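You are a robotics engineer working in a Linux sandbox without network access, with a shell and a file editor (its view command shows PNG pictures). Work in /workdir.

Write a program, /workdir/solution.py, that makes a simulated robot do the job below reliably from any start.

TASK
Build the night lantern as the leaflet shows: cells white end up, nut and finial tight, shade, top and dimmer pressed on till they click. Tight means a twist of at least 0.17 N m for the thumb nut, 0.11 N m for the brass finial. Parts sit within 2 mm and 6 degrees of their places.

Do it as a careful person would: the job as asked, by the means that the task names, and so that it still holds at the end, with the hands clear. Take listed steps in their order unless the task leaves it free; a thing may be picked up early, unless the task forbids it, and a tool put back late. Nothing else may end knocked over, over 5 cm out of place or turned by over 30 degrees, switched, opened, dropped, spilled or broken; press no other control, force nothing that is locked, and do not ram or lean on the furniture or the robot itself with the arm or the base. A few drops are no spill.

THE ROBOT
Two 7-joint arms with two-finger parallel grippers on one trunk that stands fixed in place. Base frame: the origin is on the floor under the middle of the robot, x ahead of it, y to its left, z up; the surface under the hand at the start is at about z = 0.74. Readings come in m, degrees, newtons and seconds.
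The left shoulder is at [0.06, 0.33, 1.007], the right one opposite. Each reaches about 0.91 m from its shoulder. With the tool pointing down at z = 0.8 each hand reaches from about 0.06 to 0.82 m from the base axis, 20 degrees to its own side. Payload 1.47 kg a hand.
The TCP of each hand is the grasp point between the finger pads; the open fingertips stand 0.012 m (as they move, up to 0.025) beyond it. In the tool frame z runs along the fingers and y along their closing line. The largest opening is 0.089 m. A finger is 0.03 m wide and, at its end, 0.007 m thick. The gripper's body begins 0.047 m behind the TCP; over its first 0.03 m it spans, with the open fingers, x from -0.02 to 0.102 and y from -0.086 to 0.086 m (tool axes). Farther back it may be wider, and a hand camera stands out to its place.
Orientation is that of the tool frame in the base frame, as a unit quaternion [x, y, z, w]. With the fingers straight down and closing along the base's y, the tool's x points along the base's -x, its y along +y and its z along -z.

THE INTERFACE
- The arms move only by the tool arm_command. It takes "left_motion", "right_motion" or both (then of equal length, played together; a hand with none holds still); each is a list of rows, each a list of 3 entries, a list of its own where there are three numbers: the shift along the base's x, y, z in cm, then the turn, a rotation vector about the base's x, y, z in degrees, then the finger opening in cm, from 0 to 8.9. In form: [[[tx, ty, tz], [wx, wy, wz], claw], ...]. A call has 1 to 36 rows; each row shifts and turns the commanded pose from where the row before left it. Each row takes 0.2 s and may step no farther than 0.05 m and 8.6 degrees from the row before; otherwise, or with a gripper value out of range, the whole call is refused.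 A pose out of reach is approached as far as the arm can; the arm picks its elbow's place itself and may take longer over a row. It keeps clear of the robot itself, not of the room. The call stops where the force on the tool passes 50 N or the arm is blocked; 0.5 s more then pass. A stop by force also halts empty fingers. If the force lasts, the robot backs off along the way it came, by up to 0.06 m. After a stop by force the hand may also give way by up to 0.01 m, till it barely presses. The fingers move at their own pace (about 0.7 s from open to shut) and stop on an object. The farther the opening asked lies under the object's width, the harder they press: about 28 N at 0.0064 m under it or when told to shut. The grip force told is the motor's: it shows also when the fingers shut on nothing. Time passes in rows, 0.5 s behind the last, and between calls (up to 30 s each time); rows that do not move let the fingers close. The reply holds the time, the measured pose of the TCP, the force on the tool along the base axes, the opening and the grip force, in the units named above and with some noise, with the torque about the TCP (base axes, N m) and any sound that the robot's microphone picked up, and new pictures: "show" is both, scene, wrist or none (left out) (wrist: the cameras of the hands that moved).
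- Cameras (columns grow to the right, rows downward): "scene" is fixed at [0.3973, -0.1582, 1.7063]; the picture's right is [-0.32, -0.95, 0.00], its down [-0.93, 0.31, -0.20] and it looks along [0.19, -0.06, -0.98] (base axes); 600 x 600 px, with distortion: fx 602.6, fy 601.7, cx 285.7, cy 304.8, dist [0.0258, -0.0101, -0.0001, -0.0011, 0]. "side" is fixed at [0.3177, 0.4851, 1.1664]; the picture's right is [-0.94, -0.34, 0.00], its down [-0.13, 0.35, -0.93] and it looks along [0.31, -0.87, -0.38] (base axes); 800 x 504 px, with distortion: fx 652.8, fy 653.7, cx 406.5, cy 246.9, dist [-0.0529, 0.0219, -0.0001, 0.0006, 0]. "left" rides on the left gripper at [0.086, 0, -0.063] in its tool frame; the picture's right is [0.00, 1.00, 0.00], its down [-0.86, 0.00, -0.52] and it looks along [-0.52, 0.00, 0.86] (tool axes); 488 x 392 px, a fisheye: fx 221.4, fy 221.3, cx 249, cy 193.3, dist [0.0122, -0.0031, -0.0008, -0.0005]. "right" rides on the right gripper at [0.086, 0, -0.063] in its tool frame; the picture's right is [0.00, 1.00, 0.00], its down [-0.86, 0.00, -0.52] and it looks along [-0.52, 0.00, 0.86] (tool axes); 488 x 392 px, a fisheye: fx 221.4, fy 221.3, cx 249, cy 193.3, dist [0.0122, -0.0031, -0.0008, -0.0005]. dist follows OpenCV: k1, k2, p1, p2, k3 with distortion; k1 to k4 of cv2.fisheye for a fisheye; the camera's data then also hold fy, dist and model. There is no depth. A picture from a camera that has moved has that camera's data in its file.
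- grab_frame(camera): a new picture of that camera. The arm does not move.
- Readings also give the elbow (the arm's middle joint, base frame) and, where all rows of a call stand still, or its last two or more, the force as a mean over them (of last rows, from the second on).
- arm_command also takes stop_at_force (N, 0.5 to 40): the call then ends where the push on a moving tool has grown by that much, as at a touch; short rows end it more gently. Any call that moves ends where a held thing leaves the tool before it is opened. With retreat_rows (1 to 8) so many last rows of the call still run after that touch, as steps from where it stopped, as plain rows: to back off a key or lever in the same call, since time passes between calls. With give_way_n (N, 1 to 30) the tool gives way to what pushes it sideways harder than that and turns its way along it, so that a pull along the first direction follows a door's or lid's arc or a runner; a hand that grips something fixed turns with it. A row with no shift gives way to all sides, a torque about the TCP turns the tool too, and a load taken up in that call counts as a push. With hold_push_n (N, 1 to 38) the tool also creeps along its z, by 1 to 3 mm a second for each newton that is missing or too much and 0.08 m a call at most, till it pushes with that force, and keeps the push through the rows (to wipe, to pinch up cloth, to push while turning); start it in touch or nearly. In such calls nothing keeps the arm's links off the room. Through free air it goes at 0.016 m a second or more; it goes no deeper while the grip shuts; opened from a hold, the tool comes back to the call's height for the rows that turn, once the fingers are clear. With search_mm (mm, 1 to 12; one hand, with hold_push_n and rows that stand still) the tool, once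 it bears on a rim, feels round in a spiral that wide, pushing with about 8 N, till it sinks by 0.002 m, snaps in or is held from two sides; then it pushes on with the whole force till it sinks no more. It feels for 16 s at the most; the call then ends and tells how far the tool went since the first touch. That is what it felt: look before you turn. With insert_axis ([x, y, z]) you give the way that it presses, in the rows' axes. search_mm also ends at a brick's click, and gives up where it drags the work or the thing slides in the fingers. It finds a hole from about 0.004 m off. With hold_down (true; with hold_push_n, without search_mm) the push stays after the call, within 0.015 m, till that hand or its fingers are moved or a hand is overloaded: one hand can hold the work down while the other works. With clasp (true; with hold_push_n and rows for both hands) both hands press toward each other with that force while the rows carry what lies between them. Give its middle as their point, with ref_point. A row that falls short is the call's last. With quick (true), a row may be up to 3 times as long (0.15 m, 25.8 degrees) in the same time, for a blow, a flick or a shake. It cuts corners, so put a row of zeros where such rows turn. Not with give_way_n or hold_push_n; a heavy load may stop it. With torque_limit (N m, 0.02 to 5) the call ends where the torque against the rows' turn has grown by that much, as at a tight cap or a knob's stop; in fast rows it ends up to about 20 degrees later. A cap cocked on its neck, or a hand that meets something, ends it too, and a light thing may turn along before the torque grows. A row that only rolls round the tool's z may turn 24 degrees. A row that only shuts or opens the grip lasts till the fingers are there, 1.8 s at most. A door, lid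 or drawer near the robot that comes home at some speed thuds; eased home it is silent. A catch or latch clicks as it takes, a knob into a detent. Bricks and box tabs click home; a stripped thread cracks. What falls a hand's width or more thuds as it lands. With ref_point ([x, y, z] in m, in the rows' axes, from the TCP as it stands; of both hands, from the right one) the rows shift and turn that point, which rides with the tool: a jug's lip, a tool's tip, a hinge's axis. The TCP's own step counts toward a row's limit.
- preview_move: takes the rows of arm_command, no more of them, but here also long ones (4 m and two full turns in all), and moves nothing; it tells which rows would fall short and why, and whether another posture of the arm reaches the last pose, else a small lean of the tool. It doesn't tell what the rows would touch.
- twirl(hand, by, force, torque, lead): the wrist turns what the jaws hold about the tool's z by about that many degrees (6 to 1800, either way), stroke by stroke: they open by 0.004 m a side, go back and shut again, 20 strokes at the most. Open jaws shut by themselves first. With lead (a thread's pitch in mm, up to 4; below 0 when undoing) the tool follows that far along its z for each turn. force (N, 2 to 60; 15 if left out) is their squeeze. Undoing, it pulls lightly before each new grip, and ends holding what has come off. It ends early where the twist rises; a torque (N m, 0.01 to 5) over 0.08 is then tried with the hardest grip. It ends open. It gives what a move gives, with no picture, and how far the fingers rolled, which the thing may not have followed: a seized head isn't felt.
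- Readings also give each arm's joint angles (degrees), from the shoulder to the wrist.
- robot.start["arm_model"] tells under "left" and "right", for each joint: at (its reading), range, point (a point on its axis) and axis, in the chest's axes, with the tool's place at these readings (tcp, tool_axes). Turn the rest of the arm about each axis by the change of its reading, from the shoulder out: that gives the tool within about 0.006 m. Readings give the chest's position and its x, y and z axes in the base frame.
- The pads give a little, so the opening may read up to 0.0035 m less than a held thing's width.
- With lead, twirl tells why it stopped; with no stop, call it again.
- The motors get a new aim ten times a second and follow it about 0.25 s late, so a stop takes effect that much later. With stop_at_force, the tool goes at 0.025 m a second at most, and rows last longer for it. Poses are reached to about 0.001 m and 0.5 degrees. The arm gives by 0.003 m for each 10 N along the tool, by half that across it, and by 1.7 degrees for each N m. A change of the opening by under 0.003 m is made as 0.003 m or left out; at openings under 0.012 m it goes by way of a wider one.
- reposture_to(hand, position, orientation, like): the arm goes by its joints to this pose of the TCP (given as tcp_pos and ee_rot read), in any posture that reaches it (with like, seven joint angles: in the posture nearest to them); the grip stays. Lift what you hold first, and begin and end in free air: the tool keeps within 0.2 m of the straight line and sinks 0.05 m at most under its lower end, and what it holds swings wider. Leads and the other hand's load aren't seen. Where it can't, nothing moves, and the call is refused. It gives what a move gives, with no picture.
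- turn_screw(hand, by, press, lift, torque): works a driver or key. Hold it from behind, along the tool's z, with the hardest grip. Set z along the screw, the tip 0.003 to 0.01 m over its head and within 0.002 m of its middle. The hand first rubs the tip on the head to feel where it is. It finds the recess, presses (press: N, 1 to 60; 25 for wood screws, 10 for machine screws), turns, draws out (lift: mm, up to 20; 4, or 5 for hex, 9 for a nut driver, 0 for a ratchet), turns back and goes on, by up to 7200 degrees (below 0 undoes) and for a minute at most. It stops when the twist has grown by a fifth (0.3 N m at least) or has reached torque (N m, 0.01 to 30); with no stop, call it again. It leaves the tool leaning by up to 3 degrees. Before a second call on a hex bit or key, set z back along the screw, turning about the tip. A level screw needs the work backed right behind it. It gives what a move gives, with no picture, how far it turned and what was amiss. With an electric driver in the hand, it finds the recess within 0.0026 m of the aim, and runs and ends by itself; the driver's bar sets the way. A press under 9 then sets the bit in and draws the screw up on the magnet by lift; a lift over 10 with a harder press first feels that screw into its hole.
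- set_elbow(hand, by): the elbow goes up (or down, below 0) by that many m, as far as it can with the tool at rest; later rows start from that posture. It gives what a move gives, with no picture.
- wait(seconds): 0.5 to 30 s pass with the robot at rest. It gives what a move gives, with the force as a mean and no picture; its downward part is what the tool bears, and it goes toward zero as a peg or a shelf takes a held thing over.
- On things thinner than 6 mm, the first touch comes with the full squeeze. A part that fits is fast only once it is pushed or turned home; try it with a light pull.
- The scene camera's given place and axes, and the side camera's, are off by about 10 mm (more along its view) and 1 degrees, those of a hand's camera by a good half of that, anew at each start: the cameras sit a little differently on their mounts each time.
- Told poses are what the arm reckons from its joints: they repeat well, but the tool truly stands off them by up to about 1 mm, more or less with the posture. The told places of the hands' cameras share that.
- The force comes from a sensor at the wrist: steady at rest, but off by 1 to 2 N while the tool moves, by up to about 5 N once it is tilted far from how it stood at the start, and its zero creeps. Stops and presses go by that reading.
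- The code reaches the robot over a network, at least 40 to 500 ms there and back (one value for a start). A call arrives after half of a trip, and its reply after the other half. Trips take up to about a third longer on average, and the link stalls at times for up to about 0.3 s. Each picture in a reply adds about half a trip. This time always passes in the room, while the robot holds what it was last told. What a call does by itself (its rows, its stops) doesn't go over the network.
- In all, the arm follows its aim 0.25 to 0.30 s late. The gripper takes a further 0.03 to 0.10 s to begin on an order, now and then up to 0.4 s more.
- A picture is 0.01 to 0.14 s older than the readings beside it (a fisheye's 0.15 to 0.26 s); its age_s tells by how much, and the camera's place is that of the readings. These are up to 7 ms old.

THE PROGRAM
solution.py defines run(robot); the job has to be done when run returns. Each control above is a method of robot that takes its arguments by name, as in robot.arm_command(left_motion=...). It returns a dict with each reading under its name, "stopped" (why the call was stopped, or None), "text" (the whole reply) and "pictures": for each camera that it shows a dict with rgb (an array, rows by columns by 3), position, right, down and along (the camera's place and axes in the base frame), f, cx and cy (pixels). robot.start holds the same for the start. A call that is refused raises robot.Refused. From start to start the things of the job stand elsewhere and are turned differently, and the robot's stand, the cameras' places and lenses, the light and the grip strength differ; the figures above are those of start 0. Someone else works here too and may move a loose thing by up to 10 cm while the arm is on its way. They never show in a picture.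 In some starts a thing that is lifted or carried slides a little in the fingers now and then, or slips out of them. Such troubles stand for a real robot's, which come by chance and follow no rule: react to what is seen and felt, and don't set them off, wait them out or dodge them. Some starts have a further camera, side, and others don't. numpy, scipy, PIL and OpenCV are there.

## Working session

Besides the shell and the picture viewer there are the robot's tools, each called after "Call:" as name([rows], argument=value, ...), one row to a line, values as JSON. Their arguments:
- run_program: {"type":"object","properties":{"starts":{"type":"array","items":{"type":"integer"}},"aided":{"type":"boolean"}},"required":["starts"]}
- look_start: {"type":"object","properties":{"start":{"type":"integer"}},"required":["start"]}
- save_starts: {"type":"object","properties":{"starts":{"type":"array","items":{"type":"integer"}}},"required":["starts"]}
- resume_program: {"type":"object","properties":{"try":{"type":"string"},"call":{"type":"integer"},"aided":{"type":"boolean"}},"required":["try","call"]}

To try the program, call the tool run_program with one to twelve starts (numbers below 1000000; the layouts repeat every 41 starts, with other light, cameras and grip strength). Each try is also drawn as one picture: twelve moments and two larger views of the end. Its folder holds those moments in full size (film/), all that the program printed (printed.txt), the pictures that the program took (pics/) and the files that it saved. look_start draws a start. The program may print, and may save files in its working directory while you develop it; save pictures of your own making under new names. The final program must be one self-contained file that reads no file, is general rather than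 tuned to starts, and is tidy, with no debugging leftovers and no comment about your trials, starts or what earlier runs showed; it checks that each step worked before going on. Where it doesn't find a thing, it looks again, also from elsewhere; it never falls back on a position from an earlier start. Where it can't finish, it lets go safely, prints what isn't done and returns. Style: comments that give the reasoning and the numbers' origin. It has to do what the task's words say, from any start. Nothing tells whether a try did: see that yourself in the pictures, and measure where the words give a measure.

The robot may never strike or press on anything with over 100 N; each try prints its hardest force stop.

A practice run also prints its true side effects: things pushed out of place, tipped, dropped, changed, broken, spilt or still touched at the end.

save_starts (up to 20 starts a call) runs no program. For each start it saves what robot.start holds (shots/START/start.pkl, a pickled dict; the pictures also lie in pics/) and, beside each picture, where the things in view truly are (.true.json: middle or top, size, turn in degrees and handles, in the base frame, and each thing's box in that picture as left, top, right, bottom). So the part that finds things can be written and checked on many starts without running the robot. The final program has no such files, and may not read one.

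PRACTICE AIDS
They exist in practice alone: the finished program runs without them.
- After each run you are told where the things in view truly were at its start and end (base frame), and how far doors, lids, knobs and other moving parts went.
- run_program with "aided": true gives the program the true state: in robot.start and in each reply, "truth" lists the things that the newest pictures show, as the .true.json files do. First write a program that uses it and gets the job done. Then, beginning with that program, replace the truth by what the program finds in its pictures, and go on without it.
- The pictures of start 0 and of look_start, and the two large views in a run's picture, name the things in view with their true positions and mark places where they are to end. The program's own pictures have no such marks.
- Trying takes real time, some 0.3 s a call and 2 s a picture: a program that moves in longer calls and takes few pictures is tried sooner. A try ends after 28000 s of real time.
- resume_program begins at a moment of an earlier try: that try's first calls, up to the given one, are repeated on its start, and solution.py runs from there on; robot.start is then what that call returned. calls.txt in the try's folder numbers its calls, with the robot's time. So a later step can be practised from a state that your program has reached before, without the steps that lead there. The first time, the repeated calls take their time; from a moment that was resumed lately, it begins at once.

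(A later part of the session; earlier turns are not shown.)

```bash
cd /workdir; cat src/e_fit.py src/f_find.py src/g_room.py
```

```text
EDGE_HALF = 0.035  # slope of the tone, per pixel, at which an edge counts half


def saturate(slope):
    return slope / (slope + EDGE_HALF)


def disc_of(radius):
    """The whole-numbered points within a radius."""
    span = np.arange(-round(radius), round(radius) + 1.0)
    points = np.stack(np.meshgrid(span, span), -1).reshape(-1, 2)
    return points[np.linalg.norm(points, axis=1) <= radius + 0.5]


def robust_step(jacobian, residuals, weights, spreads, scales):
    """Least squares with a prior (`spreads`), heeding ever less what is off by more than the scale."""
    step = np.zeros(len(spreads))
    for scale in scales:
        w = weights / (1 + ((residuals - jacobian @ step) / scale) ** 2) ** 2
        step = np.linalg.solve((jacobian.T * w) @ jacobian + np.diag(np.power(spreads, -2.0)), (jacobian.T * w) @ residuals)
    return step


class Outline:
    """The edges of a thing that a view shows, with their normals in the picture."""

    def __init__(self, view, thing, others=(), spacing=2.5):
        self.view, self.thing = view, thing
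        points, tangents = thing.shape.edges(thing.local(view.eye), spacing * view.scale_at(thing.middle))
        seen = view.shows(thing.placed(points), [thing, *others])
        self.local, tangents = points[seen], tangents[seen] @ thing.rotation.T
        self.count = len(self.local)
        self.pixels = view.pixels(self.points)
        self.along = unit(view.pixels(self.points + tangents * 0.1 * MM) - self.pixels)
        self.normals = self.along[:, ::-1] * [1, -1]

    @property
    def points(self):
        return self.thing.placed(self.local)

    def contrast(self, shifts):
        """Mean edge strength across the outline, less that along it, for shifts in pixels."""
        view = self.view
        at = self.pixels[:, None] + shifts
        total = 0
        for sign, way in ((1, self.normals), (-1, self.along)):
            step = 0.8 * way[:, None]
            ahead, behind = view.sample(view.tone, at + step), view.sample(view.tone, at - step)
            slope = (ahead - behind) / (0.8 * (ahead + behind))
            total = total + sign * saturate(np.linalg.norm(slope, axis=-1))
        return total.mean(0)

    def slide(self, reach):
        """Lay the outline where it fits the picture best, up to `reach` pixels away."""
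        shifts = disc_of(reach)
        self.pixels = self.pixels + shifts[np.argmax(self.contrast(shifts))]

    def measure(self, reach):
        """Find the picture's edge next to each point, to a fraction of a pixel."""
        offsets = np.arange(-reach - 1, reach + 1.01, 0.5)
        line = self.pixels[:, None] + offsets[:, None] * self.normals[:, None]
        tone = sum(self.view.sample(self.view.tone, line + s * self.along[:, None], cv2.INTER_CUBIC)
                   for s in (-1.0, 0.0, 1.0)) / 3
        slope = np.linalg.norm((tone[:, 2:] - tone[:, :-2]) / tone.mean(1, keepdims=True), axis=-1)
        left, mid, right = slope[:, :-2], slope[:, 1:-1], slope[:, 2:]
        offsets = offsets[2:-2]
        merit = saturate(mid) * ((mid >= left) & (mid > right)) * np.exp(-0.5 * (offsets / reach) ** 2)
        rows, best = np.arange(self.count), merit.argmax(1)
        a, b, c = left[rows, best], mid[rows, best], right[rows, best]
        offset = offsets[best] + np.clip(0.25 * (a - c) / np.minimum(a - 2 * b + c, -1e-9), -0.25, 0.25)
        self.found = self.pixels + offset[:, None] * self.normals
        self.weights = saturate(b) ** 2 * (merit[rows, best] > 0)

    def residuals(self):
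        return np.einsum("ij,ij->i", self.found - self.view.pixels(self.points), self.normals)

    def slopes(self):
        """Pixels across each edge for a metre that its point moves along x, y and z."""
        moved = self.view.pixels(self.points[:, None] + np.eye(3) * 1e-5) - self.view.pixels(self.points)[:, None]
        return np.einsum("ikj,ij->ik", moved, self.normals) / 1e-5


# What a fit may change: rows of (shift, turn) in the base frame.
ON_TABLE = np.eye(6)[[0, 1]]
ON_TABLE_TURNING = np.eye(6)[[0, 1, 5]]


def outlines_of(thing, views, others=(), spacing=2.5):
    """The thing's outlines in the views that show enough of it from near enough."""
    near = (v for v in views if np.linalg.norm(v.eye - thing.middle) < 0.42)
    others = [t for t in others if t is not thing]
    return [o for o in (Outline(v, thing, others, spacing) for v in near) if o.count >= 8]


def snap(thing, views, steps, others=()):
    """Move the thing by that one of the small steps (shift, turn) which lays it best on the views' edges.

    Returns their mean contrast there."""
    total, outlines = np.zeros(len(steps)), outlines_of(thing, views, others, spacing=4.0)
    if not outlines:
        return 0.0
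    for outline in outlines:
        points = outline.points[:, None]
        moved = points + steps[:, :3] + np.cross(steps[:, 3:], points - thing.middle)
        total += outline.count * outline.contrast(outline.view.pixels(moved) - outline.pixels[:, None])
    thing.move(steps[np.argmax(total)])
    return float(total.max() / sum(outline.count for outline in outlines))


def slides(reach):
    """Steps of a millimetre on the level, out to a reach."""
    return disc_of(reach / MM) * MM @ ON_TABLE


def refine(thing, views, freedom=ON_TABLE, others=(), reaches=(2.5, 1.5, 1.5)):
    """Fit the thing's pose to the edges in the views; returns their mean contrast."""
    outlines = []
    for reach in reaches:
        outlines = outlines_of(thing, views, others)
        if not outlines:
            return 0.0
        for outline in outlines:
            outline.measure(reach)
        slopes = np.vstack([o.slopes() for o in outlines])
        levers = np.vstack([o.points for o in outlines]) - thing.middle
        jacobian = np.c_[slopes, np.cross(levers, slopes)] @ freedom.T
        residuals = np.concatenate([o.residuals() for o in outlines])
        weights = np.concatenate([o.weights for o in outlines])
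        spreads = np.abs(freedom) @ ([0.01] * 3 + [0.2] * 3)  # a weak pull holds what the edges leave open
        step = robust_step(jacobian, residuals, weights, spreads, reach * np.array([1.0, 0.7, 0.5, 0.5]))
        thing.move(step @ freedom)
    return float(np.average([o.contrast(np.zeros((1, 2)))[0] for o in outlines], weights=[o.count for o in outlines]))


def calibrate(views, things, slack=0.0):
    """One round of fitting the camera's mount and the things' places on the table together.

    With a slack (m), each outline is first sought that far from where it is expected."""
    size = 6 + 3 * len(things) + 3 * len(views)
    jacobians, outlines = [], []
    for i, thing in enumerate(things):
        for outline in outlines_of(thing, views, things):
            view = outline.view
            if slack:
                outline.slide(slack / view.scale_at(thing.middle))
            outline.measure(2.0)
            slopes, jacobian = outline.slopes(), np.zeros((outline.count, size))
            jacobian[:, :6] = -np.c_[slopes @ view.told_axes, np.cross(outline.points - view.eye, slopes) @ view.axes]
            jacobian[:, 6 + 3 * i:][:, :3] = np.c_[slopes[:, :2], np.cross(outline.points - thing.middle, slopes)[:, 2]]
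            jacobian[:, 6 + 3 * (len(things) + views.index(view)):][:, :3] = -slopes  # the arm's own error there
            jacobians.append(jacobian)
            outlines.append(outline)
    if not outlines:
        return
    spreads = np.r_[[0.01] * 3, [0.003 if slack else 0.01] * 3, [0.01, 0.01, 0.1] * len(things), [0.3 * MM] * 3 * len(views)]
    step = robust_step(np.vstack(jacobians), np.concatenate([o.residuals() for o in outlines]),
                       np.concatenate([o.weights for o in outlines]), spreads, np.geomspace(2 + 2 * slack / MM, 1, 8))
    views[0].mount += step[:6]
    for i, thing in enumerate(things):
        thing.move(step[6 + 3 * i:][:3] @ ON_TABLE_TURNING)


LEVELS = (7 * MM, 22 * MM, 44 * MM)
# Each part's tint at these heights.
COATS = {"foot": ["blue"], "cell": ["green", "green", "white"], "barrel": ["blue"] * 3, "dimmer": ["black"],
         "collar": ["brass"], "plate": ["white"], "nut": ["brass"], "filter": ["brass"] * 2, "shade": ["white"] * 3,
         "top": ["white"], "finial": ["brass"] * 2}


def coat_share(thing, views, others):
    """How much of what the views show of the thing has its colour (0 to 1)."""
    faces, coats = thing.shape.faces, COATS[thing.name]
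    levels = np.abs(faces[:, 2:] - LEVELS[:len(coats)]).argmin(1)
    tints = np.array([list(TINTS).index(coat) for coat in coats])[levels]
    coated, weight = 0.0, 1e-6
    for view in views:
        seen = view.shows(thing.placed(faces), [thing, *others])
        if seen.any():
            pixels = view.pixels(thing.placed(faces[seen]))
            trust = view.sample(view.trust, pixels)
            coated += trust @ view.sample(view.tints, pixels)[np.arange(seen.sum()), tints[seen]]
            weight += trust.sum()
    return float(coated / weight)


class Search:
    """Finds parts that stand on the mat: by colour where they may be, by their edges whether they are."""

    def __init__(self, room, views):
        self.room, self.views = room, views
        self.maps = []  # per level, the mean tint that the views show at each spot
        for level in LEVELS:
            grid, tints, weights = room.grid(TABLE_Z + level), 0, 0.02
            for view in views:
                pixels = view.pixels(grid)
                weight = view.sample(view.trust, pixels) * np.exp(-(np.linalg.norm(grid - view.eye, axis=-1) / 0.4) ** 6)
                tints, weights = tints + view.sample(view.tints, pixels) * weight[..., None], weights + weight[..., None]
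            self.maps.append(np.float32(tints / weights))

    def likeness(self, name):
        """For each spot: how much of the part's tint lies where the part would be, less that round it."""
        shape, cell = SHAPES[name], self.room.CELL
        span = np.arange(-int(shape.radius / cell) - 7, int(shape.radius / cell) + 8) * cell
        x, y = np.meshgrid(span, span)

        def mean(level, tint, mask):
            return cv2.filter2D(self.maps[level][..., list(TINTS).index(tint)], -1, np.float32(mask / mask.sum()))
        inside = [mean(i, tint, shape.contains(np.stack([x, y, np.full_like(x, LEVELS[i])], -1))) for i, tint in enumerate(COATS[name])]
        halo = np.abs(np.hypot(x, y) - shape.radius - 9 * MM) < 4 * MM
        return np.mean(inside, axis=0) - mean(0, COATS[name][0], halo)

    def best_spots(self, likeness, radius, count, least):
        """The spots on the mat where a likeness peaks, with its values."""
        grid, likeness = self.room.grid(), likeness * self.room.likely(radius)
        for _ in range(count):
            best = np.unravel_index(np.argmax(likeness), likeness.shape)
            if likeness[best] < least:
                return
            yield grid[best], float(likeness[best])
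            likeness[np.linalg.norm(grid - grid[best], axis=-1) < radius + 10 * MM] = 0

    def peaks(self, name, count):
        """Where the part may stand."""
        return [(Thing(name, spot), value) for spot, value in self.best_spots(self.likeness(name), SHAPES[name].radius, count, 0.15)]

    def blobs(self, name, count):
        """Where the part may lie, whichever way: patches of its tint that no known thing explains."""
        room, shape = self.room, SHAPES[name]
        tint = self.maps[0][..., list(TINTS).index(COATS[name][0])].copy()
        for thing in room.things:
            tint[np.linalg.norm((room.grid() - thing.middle)[..., :2], axis=-1) < thing.shape.radius + 6 * MM] = 0
        size = np.hypot(shape.radius, shape.height / 2)
        near, wide = (cv2.GaussianBlur(tint, (0, 0), share * size / room.CELL) for share in (0.5, 1.5))
        return [spot for spot, _ in self.best_spots(near - 2 * wide, size, count, 0.02)]

    def parts(self, names, taken=()):
        """The best match of the named parts to spots that no taken thing stands on; what is not found is left out."""
        spots, found = [], {}
        for name in dict.fromkeys(names):
            for thing, likeness in self.peaks(name, names.count(name) + 7):
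                if any(gap(thing, t) < -4 * MM for t in taken):
                    continue
                snap(thing, self.views, slides(5 * MM))
                score = refine(thing, self.views, others=taken) * likeness ** 0.5
                if score < 0.16:  # true parts score 0.18 to 0.4, other things up to 0.14
                    continue
                spot = next((i for i, t in enumerate(spots) if gap(thing, t) < 0), len(spots))
                spots += [thing] * (spot == len(spots))
                found[name, spot] = max(found.get((name, spot), (0, None)), (score, thing), key=lambda f: f[0])
        # Plate and top, nut and finial are alike; each fits its own spot better than the other does.
        scores = np.array([[found.get((name, i), (0,))[0] for i in range(len(spots))] for name in names])
        pairs = zip(*linear_sum_assignment(scores, maximize=True))
        return [found[names[row], spot][1] for row, spot in pairs if scores[row, spot] > 0]




def best_rest(name, spot, views, others, axis):
    """The way of standing or lying near a spot that fits close pictures best, and its merit.

    Where both ends of a lying part look alike, it is taken to point the way that `axis` does."""
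    fits = []
    for tilt in (0, *RESTS.get(name, ())):
        part = resting(name, spot, tilt, 0)
        turns = np.arange(0, 360, np.degrees(2 * MM / part.bound)) if tilt % 180 else [0]  # its ends move by 2 mm
        poses = [resting(name, spot, tilt, toward) for toward in turns]
        poses.sort(key=lambda pose: -snap(pose, views, slides(10 * MM), others))
        for pose in poses[:6]:
            contrast = refine(pose, views, ON_TABLE_TURNING, others) * (1 + 0.1 * pose.axis[:2] @ axis[:2])
            fits.append((contrast * coat_share(pose, views, others) ** 0.5, pose))
    return max(fits, key=lambda fit: fit[0])

class Room:
    """What the arms must keep clear of: the wall, and a height map of the table."""
    CELL = 2 * MM
    X = np.arange(0.2, 1.1, CELL)  # covers what either hand can reach
    Y = np.arange(-0.75, 0.5, CELL)

    def __init__(self):
        self.wall = self.front = None  # y of the wall on the right, x of the mat's near edge
        self.clutter = np.zeros((len(self.X), len(self.Y)), np.float32)  # all that is no lantern part
        self.foreign = None  # where things lie that are known to belong to others
        self.things = []
        # A loose thing may have been moved unseen, so the hand travels as if the tallest stood everywhere.
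        self.tallest = SHAPES["foot"].height
        self.unsure = []  # what may be there and has not been looked at yet
        self.nearer = 0.0  # by how much the wall was felt to be nearer than it looks
        self.maps = {}  # the height maps last asked for

    @property
    def middle(self):
        """The middle of the clear part of the mat, between the wall, the leaflet and the other kit."""
        return np.array([self.front + 0.355, self.wall + 0.34, TABLE_Z])

    def grid(self, z=TABLE_Z):
        return np.stack(np.broadcast_arrays(self.X[:, None], self.Y, z), -1)

    def cells(self, points):
        return (np.clip(np.round((points[..., 0] - self.X[0]) / self.CELL), 0, len(self.X) - 1).astype(int),
                np.clip(np.round((points[..., 1] - self.Y[0]) / self.CELL), 0, len(self.Y) - 1).astype(int))

    def chart(self, views, doubt=0.0):
        """Map the wall and the clutter: what no view shows as mat is taken to be in the way."""
        mat, grid = np.zeros(self.clutter.shape, np.uint8), self.grid()
        for view in views:
            steep = unit(view.eye - grid)[..., 2] > 0.5  # flatter rays magnify the camera's error
            mat |= (view.sample(view.mat, view.pixels(grid)) > 0.5) & steep
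        mat = cv2.morphologyEx(mat, cv2.MORPH_OPEN, np.ones((3, 3), np.uint8))
        _, labels, stats, _ = cv2.connectedComponentsWithStats(mat)
        mat = labels == 1 + np.argmax(stats[1:, cv2.CC_STAT_AREA])
        # Things hide bits of the mat's edges, so an edge is where the outermost quarter of it lies.
        right = np.percentile(self.Y[mat.argmax(1)][mat.any(1)], 25)
        self.front = np.percentile(self.X[mat.argmax(0)][mat.any(0)], 25)
        self.wall = right - 0.013 + doubt + self.nearer  # a wooden rim lies between mat and wall
        free = mat | (self.X[:, None] < self.front + 0.01) | (self.Y < right + 0.006)
        # Heights are not measured. The leaflets lean back at 54 degrees up to 0.27 m, and
        # the small things of the other kit are less than 0.07 m tall.
        depth = self.X[:, None] - np.maximum.accumulate(np.where(free, self.X[:, None], 0))
        self.clutter = np.float32(np.clip(1.5 * depth, 0.07, 0.28) * ~free)
        self.maps = {}

    def likely(self, radius):
        """How likely each spot is to hold a lantern part of this radius (0 to 1).

        It would have mostly bare mat round it, as a leaflet's edge has not. The clear part of
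        the mat reaches 0.34 m from its middle; beyond that the other kit begins."""
        span = np.arange(-radius - 0.03, radius + 0.03, self.CELL)
        ring = np.abs(np.hypot(span[:, None], span) - radius - 0.018) < 0.01
        apart = cv2.filter2D(np.float32(self.clutter == 0), -1, np.float32(ring / ring.sum())) > 0.6
        apart &= (self.Y > self.wall - 0.02) & (self.X[:, None] > self.front)
        if self.foreign is not None:
            apart &= ~self.foreign
        return apart * np.exp(-(np.linalg.norm(self.grid() - self.middle, axis=-1) / 0.42) ** 8)

    def explain(self, things):
        """Take known things, and the bits of mat that they hide, out of the clutter."""
        self.things = things
        blocked = np.uint8(self.clutter > 0)
        for thing in things:
            blocked[np.linalg.norm((self.grid() - thing.middle)[..., :2], axis=-1) < thing.bound + 0.01] = 0
        self.clutter *= cv2.morphologyEx(blocked, cv2.MORPH_OPEN, np.ones((3, 3), np.uint8))
        self.maps = {}

    def stamped(self, things):
        """The height map with the things in it, drawn as piles of discs from the bottom up."""
        discs = []
        for thing in things:
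            tilt, toward = np.radians(thing.tilt), bearing(thing.axis)
            for solid in (s for s in thing.shape.solids if not s.hollow):
                for a, b in zip(solid.points, solid.points[1:]):
                    for r, z in np.linspace(a, b, 2 + int(abs(b[1] - a[1]) / (4 * MM))):
                        x, y, z = thing.placed(solid.at + UP * z)
                        discs.append((z + r * np.sin(tilt) - TABLE_Z, y - self.Y[0], x - self.X[0],
                                      max(r * abs(np.cos(tilt)), min(r, 3 * MM)), r, toward))
        heights = np.zeros_like(self.clutter)
        for height, *sizes, toward in sorted(discs):
            column, row, short, long = (int(size / self.CELL * 16) for size in sizes)
            cv2.ellipse(heights, (column, row), (short, long), 90 - toward, 0, 360, float(height), -1, shift=4)
        return np.maximum(heights, self.clutter)

    def heights(self, margin, without=()):
        """The height map with everything widened by the margin."""
        things, width = [t for t in self.things + self.unsure if t not in without], int(round(margin / self.CELL))
        key = width, *((t.shape, *t.position, *t.axis) for t in things)
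        if key not in self.maps:
            disc = cv2.getStructuringElement(cv2.MORPH_ELLIPSE, (2 * width + 1,) * 2)
            heights = cv2.dilate(self.heights(0, without), disc) if width else self.stamped(things)
            self.maps = dict(list(self.maps.items())[-30:] + [(key, heights)])
        return self.maps[key]

    def headroom(self, points, margin, without=()):
        """How far the lowest of the points stays above what lies under it."""
        return float((points[:, 2] - TABLE_Z - self.heights(margin, without)[self.cells(points)]).min())
```

```bash
cd /workdir; cat src/h_arm.py src/i_motion.py
```

```text
OPEN = 0.089


def tool_axes(side, lean=0.0):
    """The tool pointing down with its camera at the bearing `side`; a lean raises the camera."""
    c, s = np.cos(np.radians(lean)), np.sin(np.radians(lean))
    x, z = heading(side) * c + UP * s, heading(side) * s - UP * c
    return np.c_[x, np.cross(z, x), z]


def box_skin(low, high, spacing):
    """Points on the faces of a box."""
    lines = [np.linspace(a, b, 2 + int((b - a) / spacing)) for a, b in zip(low, high)]
    points = np.stack(np.meshgrid(*lines), -1).reshape(-1, 3)
    return points[(np.isclose(points, low) | np.isclose(points, high)).any(1)]


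_skins = {}


def hand_skin(opening):
    """Points all over the gripper, in the tool frame."""
    key = round(opening / MM)
    if key not in _skins:
        wide = max(0.055, opening / 2 + 0.042)  # the links: 86 mm as told when open
        body = [((-0.020, -wide, -0.085), (0.020, wide, -0.047)),
                ((-0.060, -0.052, -0.150), (0.040, 0.052, -0.085)),  # housing
                ((0.066, -0.018, -0.082), (0.102, 0.018, -0.047)),  # camera
                ((0.020, -0.008, -0.120), (0.080, 0.008, -0.070))]  # its bracket
        _skins[key] = np.vstack([box_skin(*b, 5 * MM) for b in finger_boxes(opening)] + [box_skin(*b, 9 * MM) for b in body])
    return _skins[key]


class Kinematics:
    """An arm's joints, from the model that the robot tells."""

    def __init__(self, start, hand):
        model, chest = start["arm_model"][hand], np.array(start["chest position"])
        self.inward = 1 if hand == "right" else -1  # along y; the arms mirror each other
        self.at = np.array(model["at"])
        self.range = np.array(model["range"])
        self.points, self.axes = np.array(model["point"]) + chest, unit(np.array(model["axis"]))
        self.tcp, self.tool = np.array(model["tcp"]) + chest, np.array(model["tool_axes"]).T
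        self.shoulder = self.points[0]

    def forward(self, joints):
        """The joints' points and axes, and the tool's position and axes."""
        rotation, shift = np.eye(3), np.zeros(3)
        points, axes = np.empty((7, 3)), np.empty((7, 3))
        for i, change in enumerate(np.radians(joints - self.at)):
            points[i], axes[i] = rotation @ self.points[i] + shift, rotation @ self.axes[i]
            step = turn(axes[i] * change)
            rotation, shift = step @ rotation, step @ (shift - points[i]) + points[i]
        return points, axes, rotation @ self.tcp + shift, rotation @ self.tool

    def swivel(self, points):
        """Degrees that the elbow leans inward, about the line from shoulder to wrist."""
        line, elbow = unit(points[4] - points[0]), points[3] - points[0]
        up = unit(UP - line * line[2])
        return self.inward * np.degrees(np.arctan2(elbow @ np.cross(up, line), elbow @ up))

    def step(self, joints, position, rotation):
        """Jacobian and pose error at these joints."""
        points, axes, tcp, tool = self.forward(joints)
        jacobian = np.vstack([np.cross(axes, tcp - points).T, axes.T])
        return jacobian, np.r_[position - tcp, cv2.Rodrigues(rotation @ tool.T)[0].ravel()], points, axes

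    def solve(self, position, rotation, swivel):
        """Joints for a pose with the elbow at `swivel`, or None."""
        if np.linalg.norm(position - 0.25 * rotation[:, 2] - self.shoulder) > 0.73:
            return None  # the wrist, 0.25 m behind the TCP, is beyond the stretched arm's 0.73 m
        toward = self.inward * bearing(position - self.points[0])
        # A typical posture for a tool that points down, turned toward the place.
        joints = np.array([toward - 2.2 * swivel, -45, 2.2 * swivel, 90, swivel, 70, 0.0])
        if abs(swivel) < 60:
            joints[[0, 2]] = toward - np.sign(swivel) * 110, np.sign(swivel) * 110
        _, axes, _, tool = self.forward(joints)
        joints[6] = np.degrees(np.arctan2(np.cross(tool[:, 0], rotation[:, 0]) @ axes[6], tool[:, 0] @ rotation[:, 0]))
        for _ in range(25):
            jacobian, error, points, axes = self.step(joints, position, rotation)
            now = self.swivel(points)
            error = np.r_[error, np.radians(swivel - now)]
            if np.abs(error).max() < 1e-4:
                break
            row = np.zeros(7)
            for i in range(4):  # only the first four joints move elbow and wrist
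                moved = points.copy()
                moved[i + 1:] += np.cross(axes[i], points[i + 1:] - points[i]) * 1e-4
                row[i] = np.radians(self.swivel(moved) - now) / 1e-4
            jacobian = np.vstack([jacobian, row])
            change = np.linalg.solve(jacobian.T @ jacobian + 1e-5 * np.eye(7), jacobian.T @ error)
            joints = joints + np.degrees(change) * min(1, 0.5 / np.abs(change).max())
        else:
            return None
        if joints[1] > 0:  # the shoulder gives the same elbow in two ways; changing over takes a wide swing
            joints = joints * [1, -1, 1, 1, 1, 1, 1] + [180, 0, 180, 0, 0, 0, 0]
        return wrap(joints) if self.within(wrap(joints)) else None

    def within(self, joints, margin=10):
        # The elbow is straight at 21 degrees, and within 12 of that it hardly moves the hand;
        # folded beyond 162 the robot refuses the pose.
        return bool((joints > self.range[:, 0] + margin).all() and (joints < self.range[:, 1] - margin).all()
                    and 33 < joints[3] < 162)

    def follow(self, joints, position, rotation, count=8):
        """The postures along a straight move: the arm takes the least turn of its joints."""
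        _, _, start, tool = self.forward(joints)
        swing, path = rotvec_of(rotation @ tool.T), []
        for s in np.linspace(0, 1, count + 1)[1:]:
            for _ in range(3):
                jacobian, error, _, _ = self.step(joints, start + s * (position - start), turn(s * swing) @ tool)
                joints = joints + np.degrees(jacobian.T @ np.linalg.solve(jacobian @ jacobian.T + 1e-4 * np.eye(6), error))
            path.append(joints)
        return path

    def balls(self, joints):
        """Centres and radii of balls that cover the links, as pictures of the arm show them.

        The elbow's housing ends 0.135 m outward of its joint, the wrist's 0.125 m."""
        points, axes, tcp, tool = self.forward(joints)
        shoulder, elbow, wrist = points[0], points[3], points[4]
        out4, out6 = -self.inward * axes[3], -self.inward * axes[5]
        along = axes[4] * np.sign(axes[4] @ (wrist - elbow))
        flange = tcp - tool[:, 2] * 0.17
        chains = [(0.060, [shoulder, points[2]]),
                  (0.050, [elbow - 0.04 * out4, elbow + 0.09 * out4, wrist - 0.22 * along, wrist - 0.15 * along]),
                  (0.036, [wrist - 0.15 * along, wrist - 0.08 * along + 0.085 * out6, wrist + 0.09 * out6]),
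                  (0.046, [wrist + 0.075 * out6, wrist - 0.01 * out6, tcp - tool[:, 2] * 0.255, flange])]
        centres = [np.vstack([np.linspace(a, b, 4) for a, b in zip(c, c[1:])]) for _, c in chains]
        return np.vstack(centres), np.concatenate([np.full(len(c), r) for c, (r, _) in zip(centres, chains)])



class Trouble(Exception):
    """A step did not go as planned."""


class NoWay(Trouble):
    """The arm has no way to a pose; it has touched nothing."""


class Astray(Trouble):
    """A part is not where it was last seen or held."""


class Dropped(Astray):
    """A part has slipped out of the fingers."""


SWIVELS = (50, 62, 38, 74, 26, 10)  # elbow leans to try: inward keeps it off the wall
CARRY_MARGIN = 0.018  # room kept all round on the way from place to place


class Arm:
    """One arm: its readings, its moves, and the check that they touch nothing."""

    def __init__(self, robot, hand, room):
        self.robot, self.hand, self.room = robot, hand, room
        self.model = Kinematics(robot.start, hand)
        self.mount = np.zeros(6)
        self.other = None
        self.load = None  # what the fingers hold, as a thing in the tool frame
        self.load_width = 0.0
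        self.asked = OPEN
        self.retries = 0  # a step that is tried again is tried in another way
        self.read(robot.start)
        # The arm follows its aim in steps of 1 mm and half a degree. Moves are reckoned from
        # the aim, not from the reading, or these errors would add up.
        self.aim, self.aim_axes = self.position, self.axes

    def read(self, reply):
        def value(name):
            return np.array(reply[f"{self.hand}_{name}"], float)
        self.position, self.axes = value("tcp_pos"), Rotation.from_quat(value("ee_rot")).as_matrix()
        self.joints, self.force = value("joint angles"), value("contact_force")
        self.opening = float(value("gripper_width"))

    def call(self, control, **arguments):
        try:
            reply = getattr(self.robot, control)(**arguments)
        except self.robot.Refused as refusal:
            raise NoWay(f"the {self.hand} arm refused a move: {refusal}")
        self.read(reply)
        if self.load is not None and self.opening < self.load_width - 6 * MM:
            name, self.load = self.load.name, None
            self.aim, self.aim_axes = self.position, self.axes
            raise Dropped(f"the {name} slipped out of the fingers")
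        return reply

    @property
    def side(self):
        return bearing(self.axes[:, 0])

    def carried(self):
        """The load where it is in the room."""
        return Thing(self.load.name, self.position + self.axes @ self.load.position, self.axes @ self.load.rotation, self.load.shape)

    def take_as_load(self, thing):
        self.load = Thing(thing.name, (thing.position - self.position) @ self.axes, self.axes.T @ thing.rotation, thing.shape)
        self.load_width = self.opening

    def sides(self):
        """Bearings for the camera, those that need the least turn of the wrist first."""
        return sorted(range(0, 360, 15), key=lambda side: self.wrist_turn(side + 100 * self.retries))

    def wrist_turn(self, side):
        return abs((side - 147) % 360 - (self.side - 147) % 360)  # the wrist's stop lies near 147 degrees

    # Straight moves

    def rows(self, shift=np.zeros(3), swing=np.zeros(3), step=0.04, still=0, **options):
        """Shift (m) and turn (rad) in equal rows, then stand for `still` rows."""
        count = int(np.ceil(max(np.linalg.norm(shift) / step, np.linalg.norm(swing) / 0.14)))
        rows = [[(shift * 100 / count).tolist(), np.degrees(swing / count).tolist(), self.asked * 100] for _ in range(count)]
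        rows += [[[0, 0, 0], [0, 0, 0], self.asked * 100]] * max(still, 0 if rows else 1)
        for first in range(0, len(rows), 36):
            reply = self.call("arm_command", **{f"{self.hand}_motion": rows[first:first + 36]}, **options)
            if reply["stopped"]:
                break
        if not reply["stopped"] and "hold_push_n" not in options:
            self.aim, self.aim_axes = self.aim + shift, turn(swing) @ self.aim_axes
            if np.linalg.norm(self.aim - self.position) > 2.5 * MM:  # a push before had left the true aim elsewhere
                self.aim = self.position
        elif "stop_at_force" in options and not swing.any():  # the aim stays on the line
            self.aim = self.aim + unit(shift) * (unit(shift) @ (self.position - self.aim))
        else:
            self.aim, self.aim_axes = self.position, self.axes
        return reply

    def move(self, position, axes=None, **options):
        swing = np.zeros(3) if axes is None else rotvec_of(axes @ self.aim_axes.T)
        return self.rows(position - self.aim, swing * (np.linalg.norm(swing) > 1e-6), **options)

    def go(self, position, axes=None, **options):
        """A straight move through free air."""
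        stopped = self.move(position, axes, **options)["stopped"]
        if stopped:
            raise Trouble(f"the {self.hand} arm was stopped: {stopped}")

    def roll(self, degrees, step=22.5, **options):
        """Turn about the tool's own z, clockwise as seen from behind; returns the reply and the turn made."""
        count, before = int(np.ceil(abs(degrees) / step)), self.axes
        row = [[0, 0, 0], (self.aim_axes[:, 2] * degrees / count).tolist(), self.asked * 100]
        reply = self.call("arm_command", **{f"{self.hand}_motion": [row] * count}, **options)
        self.aim, self.aim_axes = self.position, self.axes
        return reply, degrees / 2 + wrap(bearing(before.T @ self.axes[:, 0]) - degrees / 2)

    def grip(self, opening):
        self.asked = float(np.clip(opening, 0, OPEN))
        return self.rows()

    def look(self):
        """A picture from the hand at rest; the still row outlasts the camera's delay."""
        return self.view_in(self.rows(show="wrist"))

    def view_in(self, reply):
        return View(reply["pictures"][self.hand], self.mount, (self.position, self.axes, self.opening))

    # Room to move

    def skin(self, opening):
        """Points on the hand and its load, and in their middle, so that no post is left to stand up inside them."""
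        points = [hand_skin(opening), [0, 0, tip_reach(opening)]]
        return np.vstack(points if self.load is None else points + [self.load.position, self.load.placed(self.load.shape.skin)])

    def lack(self, skin):
        """How much higher these points have to be for travel."""
        return CARRY_MARGIN - min(self.room.headroom(skin, CARRY_MARGIN), skin[:, 2].min() - TABLE_Z - self.room.tallest)

    def above(self, position, axes, opening):
        """The lowest place straight above a pose from which the hand can travel."""
        return position + UP * max(0, self.lack(self.skin(opening) @ axes.T + position) + 2 * MM)

    def spare(self, joints, opening, margin, without=()):
        """How much more than the margin the arm at these joints has to spare (m)."""
        _, _, position, axes = self.model.forward(joints)
        skin = self.skin(opening) @ axes.T + position
        centres, radii = self.model.balls(joints)
        links = max(margin, 0.02)  # the links' forms are known less well than the hand's
        gaps = [-self.lack(skin) if margin >= CARRY_MARGIN else self.room.headroom(skin, margin, without),
                self.room.headroom(centres - UP * radii[:, None], 0.05, without) - links,
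                skin[:, 1].min() - self.room.wall - margin,
                (centres[:, 1] - radii).min() - self.room.wall - links]
        others, sizes = self.other.model.balls(self.other.joints)
        others, sizes = np.vstack([others, self.other.position - self.other.axes[:, 2] * 0.06]), np.r_[sizes, 0.11]
        mine, radii = np.vstack([centres, position - axes[:, 2] * 0.06]), np.r_[radii, 0.11]
        gaps.append((np.linalg.norm(mine[:, None] - others, axis=-1) - sizes - radii[:, None]).min() - links)
        return min(gaps)

    def postures(self, position, axes, swivels=SWIVELS):
        for swivel in swivels:
            joints = self.model.solve(position, axes, swivel)
            if joints is not None:
                yield joints

    def posture(self, position, axes, margin=CARRY_MARGIN):
        """Joints for a pose with room to spare, or None."""
        return next((q for q in self.postures(position, axes) if self.spare(q, self.asked, margin) >= 0), None)

    def way_down(self, poses, opening, without=(), lift=0.0):
        """The first of the (position, axes) poses that the hand can sink to from above with the most room.

        Returns its number in the list, the place above it (by `lift` at least) and the joints there."""
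        hand = [hand_skin(opening) @ axes.T + position for position, axes in poses]
        postures = {}
        for margin in (0.012, 0.008, 0.004):
            for i, (position, axes) in enumerate(poses):
                if self.room.headroom(hand[i], margin, without) < 0 or hand[i][:, 1].min() < self.room.wall + margin:
                    continue
                top = self.above(position + UP * lift, axes, opening)
                if i not in postures:
                    postures[i] = [(q, self.model.follow(q, position, axes, count=4)[-1]) for q in self.postures(top, axes)]
                for high, low in postures[i]:
                    if self.model.within(low) and min(self.spare(q, opening, margin, without) for q in (high, low)) >= 0:
                        return i, top, high
        raise NoWay("the hand has no room to get down there")

    def roll_room(self, way, opening, without):
        """How far the hand can roll from here in one way (1 or -1), in degrees."""
        joints, degrees = self.joints, 0.0
        while degrees < 315:
            joints = self.model.follow(joints, self.position, self.axes @ about_z(way * (degrees + 22.5)), count=2)[-1]
            if not self.model.within(joints) or self.spare(joints, opening, 0.008, without) < 0:
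                break
            degrees += 22.5
        return degrees

    def rise(self):
        """Straight up to the height for travel."""
        for _ in range(2):  # the first move after a push falls short
            top = self.above(self.aim, self.aim_axes, max(self.asked, self.opening))
            if top[2] > self.aim[2] + 2.5 * MM:
                self.go(top)

    def route(self, goal):
        """Postures through which the arm gets to the goal by turning its joints evenly."""
        def spare(joints):
            return self.spare(joints, max(self.asked, self.opening), CARRY_MARGIN)

        def free(a, b):
            count = 2 + int(np.abs(b - a).max() / 3)
            least = min(0, spare(a), spare(b)) - 1 * MM  # a tight end may be left the way it lies
            return all(spare(q) >= least for q in np.linspace(a, b, count + 1)[1:-1])

        if free(self.joints, goal):
            return [goal]
        ends = [self.model.forward(q)[2:] for q in (self.joints, goal)]
        random = np.random.default_rng(self.retries)
        from_here, to_goal = [], []
        for attempt in range(150):
            # Ways by one or two places in between, at first close to the direct one.
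            position, axes = ends[attempt % 2]
            spread = min(0.2, 0.03 + 0.003 * attempt)
            position = position + random.uniform(0, 0.6) * (ends[1 - attempt % 2][0] - position)
            position = position + random.uniform([-1, -0.4 * self.model.inward, 0], [0.4, self.model.inward, 1]) * spread
            via = self.posture(position, tool_axes(bearing(axes[:, 0]) + random.uniform(-600, 600) * spread))
            if via is None:
                continue
            first, last = free(self.joints, via), free(via, goal)
            if first and last:
                return [via, goal]
            for a, b in [(via, q) for q in to_goal[-4:] if first] + [(q, via) for q in from_here[-4:] if last]:
                if free(a, b):
                    return [a, b, goal]
            from_here += [via] * first
            to_goal += [via] * last
        raise NoWay(f"no free way for the {self.hand} arm")

    def travel(self, position, axes, joints=None):
        """Go to a pose by the joints: rows would let the elbow drift toward the wall."""
        joints = self.posture(position, axes) if joints is None else joints
        if joints is None:
            raise NoWay(f"the {self.hand} hand has no room at {position.round(3)}")
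        route = self.route(joints)
        poses = [self.model.forward(q)[2:] for q in route[:-1]] + [(position, axes)]
        for q, (place, tool) in zip(route, poses):
            reply = self.call("reposture_to", hand=self.hand, position=place.tolist(),
                              orientation=Rotation.from_matrix(tool).as_quat().tolist(), like=q.tolist())
            self.aim, self.aim_axes = (self.position, self.axes) if reply["stopped"] else (place, tool)
            if reply["stopped"]:
                raise Trouble(f"the {self.hand} arm was stopped: {reply['stopped']}")
```

```bash
cd /workdir; cat src/j_survey.py src/k_handle.py
```

```text
CAMERA = np.array([0.086, 0.0, -0.063])  # the hand camera in the tool frame, as told
PLAIN_FOOT = Shape(SHAPES["foot"].solids[0])  # without pin and sockets, while its turn is unknown
SEEN = 0.15  # edge contrast of a part that is there: a good fit gives 0.25 to 0.55, bare mat about 0


class Scout:
    """Takes the right hand's camera round the table and keeps the room's map up to date."""

    def __init__(self, arm, first_views):
        self.arm, self.room = arm, arm.room
        self.first_views = first_views
        self.lantern = []  # the foot and what has been put on it
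        self.search = None  # the last tour's colour maps
        self.measured = None  # where the foot stood when its turn was last measured
        self.fallen = set()  # the names of parts that have slipped out of the fingers
        self.room.chart(first_views, doubt=0.015)

    @property
    def foot(self):
        return self.lantern[0]

    @property
    def loose(self):
        return [t for t in self.room.things if t not in self.lantern]

    @property
    def occluders(self):
        return self.room.things + ([self.arm.carried()] if self.arm.load else [])

    def view_from(self, eye, sides, lean=0.0):
        """A picture from `eye` or, where the arm has no room there, from higher up and nearer to the middle."""
        arm = self.arm
        for retreat in np.arange(0, 0.2, 0.015):
            for side in sides:
                axes = tool_axes(side, lean)
                position = eye + retreat * (unit((self.room.middle - eye) * [1, 1, 0]) + UP * 0.6) - axes @ CAMERA
                top = arm.above(position, axes, max(arm.asked, arm.opening))
                joints = arm.posture(top, axes) if top[2] - position[2] < self.room.tallest else None
                if joints is not None:
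                    try:
                        arm.travel(top, axes, joints)
                        return arm.look()
                    except NoWay:
                        continue
        raise NoWay(f"the camera cannot get near {eye.round(2)}")

    def overhead(self, point, side):
        """A picture from straight above: there an error in height does not shift what is seen."""
        return self.view_from(point + UP * 0.115, side + np.array([0, 45, -45, 90, -90, 180]))

    def tour(self, spread):
        """Pictures from all round the kit, looking inward: each spot shows in three or more."""
        middle, views = self.room.middle, []
        for side in sorted((180, 225, 270, 315, 0, 45, 90, 118), key=lambda s: (s - 147) % 360, reverse=0 < self.arm.side < 147):
            way = heading(side) / np.abs(heading(side)).max() ** 0.5
            try:
                views.append(self.view_from(middle + way * [0.15, 0.21, 0] * spread + UP * 0.25, [side], lean=15))
            except NoWay:
                continue
            if not self.lantern:  # the first map grows as the hand goes
                self.room.chart(self.first_views + views, doubt=0.015)
        return views

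    def survey(self, names, spread=1.0):
        """Find the lantern and the named loose parts."""
        room, views, first = self.room, self.tour(spread), self.measured is None
        search = Search(room, views)
        marks = [thing for name in ("foot", "barrel", "filter") for thing, _ in search.peaks(name, 1)]
        if not marks or marks[0].name != "foot":
            raise Astray("the foot is not to be seen")
        foot = marks[0]
        foot.shape = PLAIN_FOOT
        if first:
            for slack in (0.02, 0.008, 0):  # the camera's told place is off by up to 15 mm
                calibrate(views, marks, slack)
        snap(foot, views, slides(8 * MM))
        refine(foot, views)
        self.lantern = self.lantern or [Thing("foot", foot.position)]
        self.shift_lantern(foot.position, self.foot.rotation)
        room.chart(views)
        self.search = Search(room, views)
        # From afar, a part that has fallen upside down would pass for a standing one.
        parts = [p for p in self.search.parts(names, self.lantern) if p.name not in self.fallen
                 or any(t.name == p.name and t.tilt < 5 and np.linalg.norm(t.position - p.position) < 5 * MM for t in self.loose)]
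        room.explain(self.lantern + parts)
        if room.foreign is None and len(parts) == len(names):
            room.foreign = room.heights(6 * MM, without=room.things + room.unsure) > 0
        if first or np.linalg.norm(foot.position - self.measured) > 3 * MM:
            self.measure_foot(views, fit_camera=first)

    def examine(self, name, spot, axis=UP):
        """Look at a spot from three sides; returns the merit of the part's best fit there, and that fit.

        The hand stays back from the spot, on the robot's side, or its shadow would fall on it."""
        away = bearing(spot - self.arm.model.shoulder)
        views = [self.view_from(spot - heading(side) * 0.06 + UP * 0.17, side + np.array([0, 25, -25]), lean=25)
                 for side in sorted(away + np.array([-100, 0, 100]), key=self.arm.wrist_turn)]
        merit, part = best_rest(name, spot, views, self.room.things, axis)
        note("examine", name, part.middle / MM, part.tilt, bearing(part.axis), merit)
        return merit, part

    def hunt(self, name, spots, axis=UP):
        """Find a part that the tour did not show standing, or that was let go with its axis at a slant."""
        fits = []
        for spot in spots:
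            try:
                fits.append(self.examine(name, spot, axis))
            except NoWay:
                continue
            if fits[-1][0] > 0.2:
                break
        merit, part = max(fits, key=lambda fit: fit[0], default=(0, None))
        if merit < 0.12:
            raise Astray(f"the {name} is not to be seen")
        self.room.explain(self.room.things + [part])
        return part

    def shift_lantern(self, position, rotation):
        """Take the foot to be at this pose, with all that is on it."""
        was = self.foot.copy()
        for part in self.lantern:
            part.position = position + rotation @ was.local(part.position)
            part.rotation = rotation @ was.rotation.T @ part.rotation

    def measure_foot(self, views=(), fit_camera=False):
        """Find how the foot is turned. Looks from three sides also pin down the camera's mount."""
        foot = Thing("foot", self.foot.position, shape=PLAIN_FOOT)
        above = foot.position + UP * max(t.position[2] + t.shape.height - TABLE_Z - 0.04 for t in self.lantern)
        close = [self.overhead(above, side) for side in sorted((210, 330, 90), key=self.arm.wrist_turn)]
        views, on_axis = list(views) + close, [t for t in self.lantern[1:] if t.name not in ("cell", "dimmer")]
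        snap(foot, views, slides(3 * MM), self.lantern[1:])
        refine(foot, views, ON_TABLE, self.lantern[1:])
        contrasts = [outline.contrast(disc_of(3)).max() for outline in outlines_of(foot, close, self.lantern[1:])]
        note("foot seen", contrasts)
        if min(contrasts, default=0) < SEEN:
            raise Astray("the foot is not where it was")
        # The sockets tell the turn but for a third of a circle, and the pin tells which third.
        marks = [("pin", PIN * MM + UP * 0.016)] + [("socket", at * MM + UP * 0.0352) for at in SOCKETS]
        marks += [(t.name, self.foot.local(t.position)) for t in self.lantern[1:] if t not in on_axis]

        def match(degrees):
            turned = (Thing(name, foot.position + about_z(degrees) @ at) for name, at in marks)
            return sum(outline.contrast(disc_of(1.5)).max() / (3 if mark.name in ("socket", "cell") else 1)
                       for mark in turned for outline in outlines_of(mark, close, on_axis))
        foot = Thing("foot", foot.position, about_z(max(range(0, 360, 2), key=match)))
        for _ in range(3 * fit_camera):
            calibrate(views, [foot] + self.loose)
        refine(foot, views, ON_TABLE_TURNING, self.lantern[1:])
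        note("foot", foot.position / MM, bearing(foot.rotation[:, 0]))
        self.shift_lantern(foot.position, foot.rotation)
        self.measured = foot.position

    def sight(self, thing, side, point=None):
        """Measure a thing's place anew from above it; returns the picture."""
        point = np.r_[thing.middle[:2], thing.placed(thing.shape.skin)[:, 2].max()] if point is None else point
        for other_side in (side, side + 100):  # from one side the hand's shadow may drown it
            view, trial = self.overhead(point, other_side), thing.copy()
            others = [t for t in self.occluders if t is not thing]
            snap(trial, [view], slides(5 * MM), others)
            contrast = refine(trial, [view], ON_TABLE_TURNING, others)
            note("sight", thing.name, (trial.position - thing.position)[:2] / MM, contrast)
            if contrast > SEEN:
                if thing is self.foot:
                    self.shift_lantern(trial.position, trial.rotation)
                thing.position, thing.rotation = trial.position, trial.rotation
                return view
        raise Astray(f"the {thing.name} is not where it was")

    def easy(self, places):
        """Where the upright hand can work turned any way, at any height of the lantern (from the arm's model)."""
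        reach = np.linalg.norm((places - self.arm.model.shoulder)[..., :2], axis=-1)
        return (reach > 0.32) & (reach < 0.645) & (places[..., 1] > self.room.wall + 0.135)

    def free_spots(self, radius, near):
        """Bare places in easy reach for a thing of this radius: the nearest ones with a finger's room round them."""
        room = self.room
        bare = cv2.distanceTransform(np.uint8(room.heights(0) == 0), cv2.DIST_L2, 5) * room.CELL - radius
        grid = room.grid()
        usable = self.easy(grid) & (bare > 0.01) & (grid[..., 0] > room.front + radius + 0.03)
        spots, costs = grid[usable], (np.linalg.norm(grid - near, axis=-1) + 10 * np.maximum(0, 0.03 - bare))[usable]
        while len(spots):
            best = spots[np.argmin(costs)]
            yield best
            apart = np.linalg.norm(spots - best, axis=1) > 0.03
            spots, costs = spots[apart], costs[apart]

    def is_bare(self, spot, radius, side):
        """Look whether nothing has been put on a spot."""
        view = self.overhead(spot + UP * 0.04, side)
        points = spot + np.c_[disc_of(radius / (2 * MM)) * 2 * MM, np.zeros(len(disc_of(radius / (2 * MM))))]
        points = points[view.shows(points, self.occluders)]
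        coloured = (view.sample(view.tints, view.pixels(points)).max(1) > 0.6).sum() if len(points) else 0
        note("bare", len(points), coloured)
        return coloured < 15  # a cell's end covers 40 of these points


FINGER_ROOM = 0.012  # the fingers open this much wider than the part that they go round
RELEASE = 0.008  # and this much to let go of it


class Handler:
    """Picks parts up, watches them in the fingers and sets them down."""

    def __init__(self, arm, scout):
        self.arm, self.scout, self.room = arm, scout, arm.room

    @staticmethod
    def grasp(thing, side, lean=0.0, offset=0.0):
        """The tool's pose that has the part's axis 4 mm behind the fingertips and `offset` along the tool's x."""
        fit, axes = FITS[thing.name], tool_axes(side, lean)
        point, (sine, cosine) = thing.placed(UP * (fit.tips + 0.004)), np.abs(axes[2, [0, 2]])
        room = point[2] - TABLE_Z - 0.002 - 0.004 * cosine  # the fingers stay 2 mm off the table
        if lean:  # they take a low part near their low corner
            offset = -np.sign(lean) * np.clip(0.015 - room / sine, 0, 0.011)
        lift = max(0, (0.015 - abs(offset)) * sine - room)
        return point + UP * lift - axes @ [offset, 0, tip_reach(fit.width) - 0.004], axes

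    @staticmethod
    def opening_for(thing):
        return FINGER_ROOM + (2 * thing.shape.radius if thing.tilt > 5 else FITS[thing.name].width)

    def plan_grasp(self, thing, leans, offset):
        for lean in leans:
            sides = self.arm.sides()
            if 5 < thing.tilt < 175:  # across its axis, and so that leaning the other way raises it
                sides = [bearing(thing.axis) + 180 * (lean > 0)]
            poses = [self.grasp(thing, side, lean, offset) for side in sides]
            try:
                i, top, joints = self.arm.way_down(poses, self.opening_for(thing), [thing], self.room.tallest + CARRY_MARGIN + 2 * MM)
                return sides[i], lean, top, joints
            except NoWay:
                continue
        raise NoWay(f"the hand cannot get at the {thing.name}")

    def pick(self, thing, leans=(0,), offset=0.0):
        arm = self.arm
        side, lean, _, _ = self.plan_grasp(thing, leans, offset)
        arm.grip(self.opening_for(thing))
        self.scout.sight(thing, side)
        side, lean, top, joints = self.plan_grasp(thing, leans, offset)
        position, axes = self.grasp(thing, side, lean, offset)
        arm.travel(top, axes, joints)
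        self.take(thing, position)
        arm.rise()

    def take(self, thing, position):
        """Sink to a position with the fingers round the thing, and close them."""
        arm = self.arm
        if arm.move(position, stop_at_force=4)["stopped"]:
            if arm.force[1] > 2:  # a push from the wall's side
                self.room.nearer += 4 * MM
            raise Astray(f"the fingers met something at the {thing.name}")
        self.close_on(thing)

    def close_on(self, thing):
        arm = self.arm
        arm.grip(0)
        note("grip", thing.name, round(arm.side), round(angle_between(arm.axes[:, 2], -UP) / 5) * 5, arm.opening / MM)
        if not FITS[thing.name].width - 4 * MM < arm.opening < 2 * thing.shape.radius + 2 * MM:  # the pads give by up to 3.5 mm
            raise Astray(f"the fingers did not close on the {thing.name}")
        # They have pushed it to their middle.
        thing.position = thing.position - arm.axes[:, 1] * ((thing.position - arm.position) @ arm.axes[:, 1])
        self.room.things = [t for t in self.room.things if t is not thing]
        arm.take_as_load(thing)

    def check_slide(self):
        """Look whether the load has slid along the fingers, and take that into its pose."""
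        arm, view = self.arm, self.arm.look()
        way = np.r_[arm.axes[:, 2], 0, 0, 0][None]  # one picture cannot tell this from a slide across
        near, far = arm.carried(), arm.carried()
        snap(far, [view], np.arange(-18, 19)[:, None] * MM * way, self.room.things)
        contrasts = [refine(thing, [view], way, self.room.things) for thing in (near, far)]
        # Another edge behind it must not be taken for it, nor grain for the black dimmer.
        seen = far if contrasts[1] > max(0.2, 1.25 * contrasts[0]) else near
        slide = (seen.position - arm.carried().position) @ arm.axes[:, 2]
        note("in hand", slide / MM, contrasts)
        if abs(slide) > 1.5 * MM:  # the fit's own scatter
            arm.load.position[2] += slide

    def let_go(self):
        """Open the fingers and return the part where it was held."""
        arm = self.arm
        if arm.force[2] > 2:  # or the hand would spring down
            arm.rows(still=5, hold_push_n=1)
        thing, arm.load = arm.carried(), None
        arm.grip(arm.load_width + RELEASE)
        arm.aim, arm.aim_axes = arm.position, arm.axes
        self.room.things.append(thing)
        return thing

    def set_down(self, near):
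        """Put the load on a bare spot in easy reach, as upright as the hand can lean."""
        arm, scout = self.arm, self.scout
        radius, axis = arm.load.shape.radius, arm.load.axis
        upright = np.degrees(np.arctan2(axis[0], -axis[2]))  # the lean at which it would stand
        leans = [lean for lean in np.linspace(upright, 0, 1 + int(abs(upright) / 8)) if -41 < lean < 66]
        for lean, spot in product(leans, islice(scout.free_spots(radius, near), 10)):
            try:
                (_, axes), _, _ = self.plan_set_down(spot, lean)
                if scout.is_bare(spot, radius + 0.01, bearing(axes[:, 0])):
                    self.check_slide()
                    (position, axes), top, joints = self.plan_set_down(spot, lean)
                    arm.travel(top, axes, joints)
                    break
            except NoWay:
                continue
        else:
            raise NoWay(f"no place to set the {arm.load.name} down")
        if not arm.move(position + UP * 0.004, stop_at_force=3)["stopped"]:
            arm.move(position - UP * 0.016, step=1.5 * MM, stop_at_force=3)
        thing = self.let_go()
        fall = thing.position[2] - TABLE_Z
        note("set down", thing.name, lean, thing.tilt, fall / MM)
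        settled = thing.name == "foot" or thing.tilt < 5 and fall < 5 * MM
        if settled:
            thing.position[2], thing.rotation = TABLE_Z, about_z(bearing(thing.rotation[:, 0]))
        if thing.name == "foot":
            scout.lantern = [thing]
        arm.rise()
        if thing.name == "foot":
            scout.measure_foot()
        if settled:
            return thing
        self.room.things.remove(thing)
        return scout.hunt(thing.name, [np.r_[thing.middle[:2], TABLE_Z]], thing.axis)

    def plan_set_down(self, spot, lean):
        """The pose in which the load, or a leaning finger first, is about to touch the table, and the way to it."""
        arm, axes = self.arm, tool_axes(0, lean)
        lowest = (arm.skin(arm.load_width) @ axes[2]).min()
        if (arm.load.placed(arm.load.shape.skin) @ axes[2]).min() - lowest > 0.018:
            raise NoWay("it would fall too far")
        poses = []
        for side in arm.sides():
            axes = tool_axes(side, lean)
            poses.append((np.r_[(spot - axes @ arm.load.middle)[:2], TABLE_Z + MM - lowest], axes))
        i, top, joints = arm.way_down(poses, arm.load_width + RELEASE)
        return poses[i], top, joints

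    def bring_closer(self, thing):
        """Move a part that the upright hand cannot take or work on, leaning the hand as little as will do."""
        self.pick(thing, leans=(0, 15, -15, 25, -25, 35, -35, 50))
        return self.set_down(thing.position)

    def stand_up(self, thing):
        """Take a fallen part with the hand leaning one way, and put it down leaning the other."""
        self.pick(thing, leans=(-35, 60, -25, 50, -15, 35, 0, 15))
        return self.set_down(thing.position)
```

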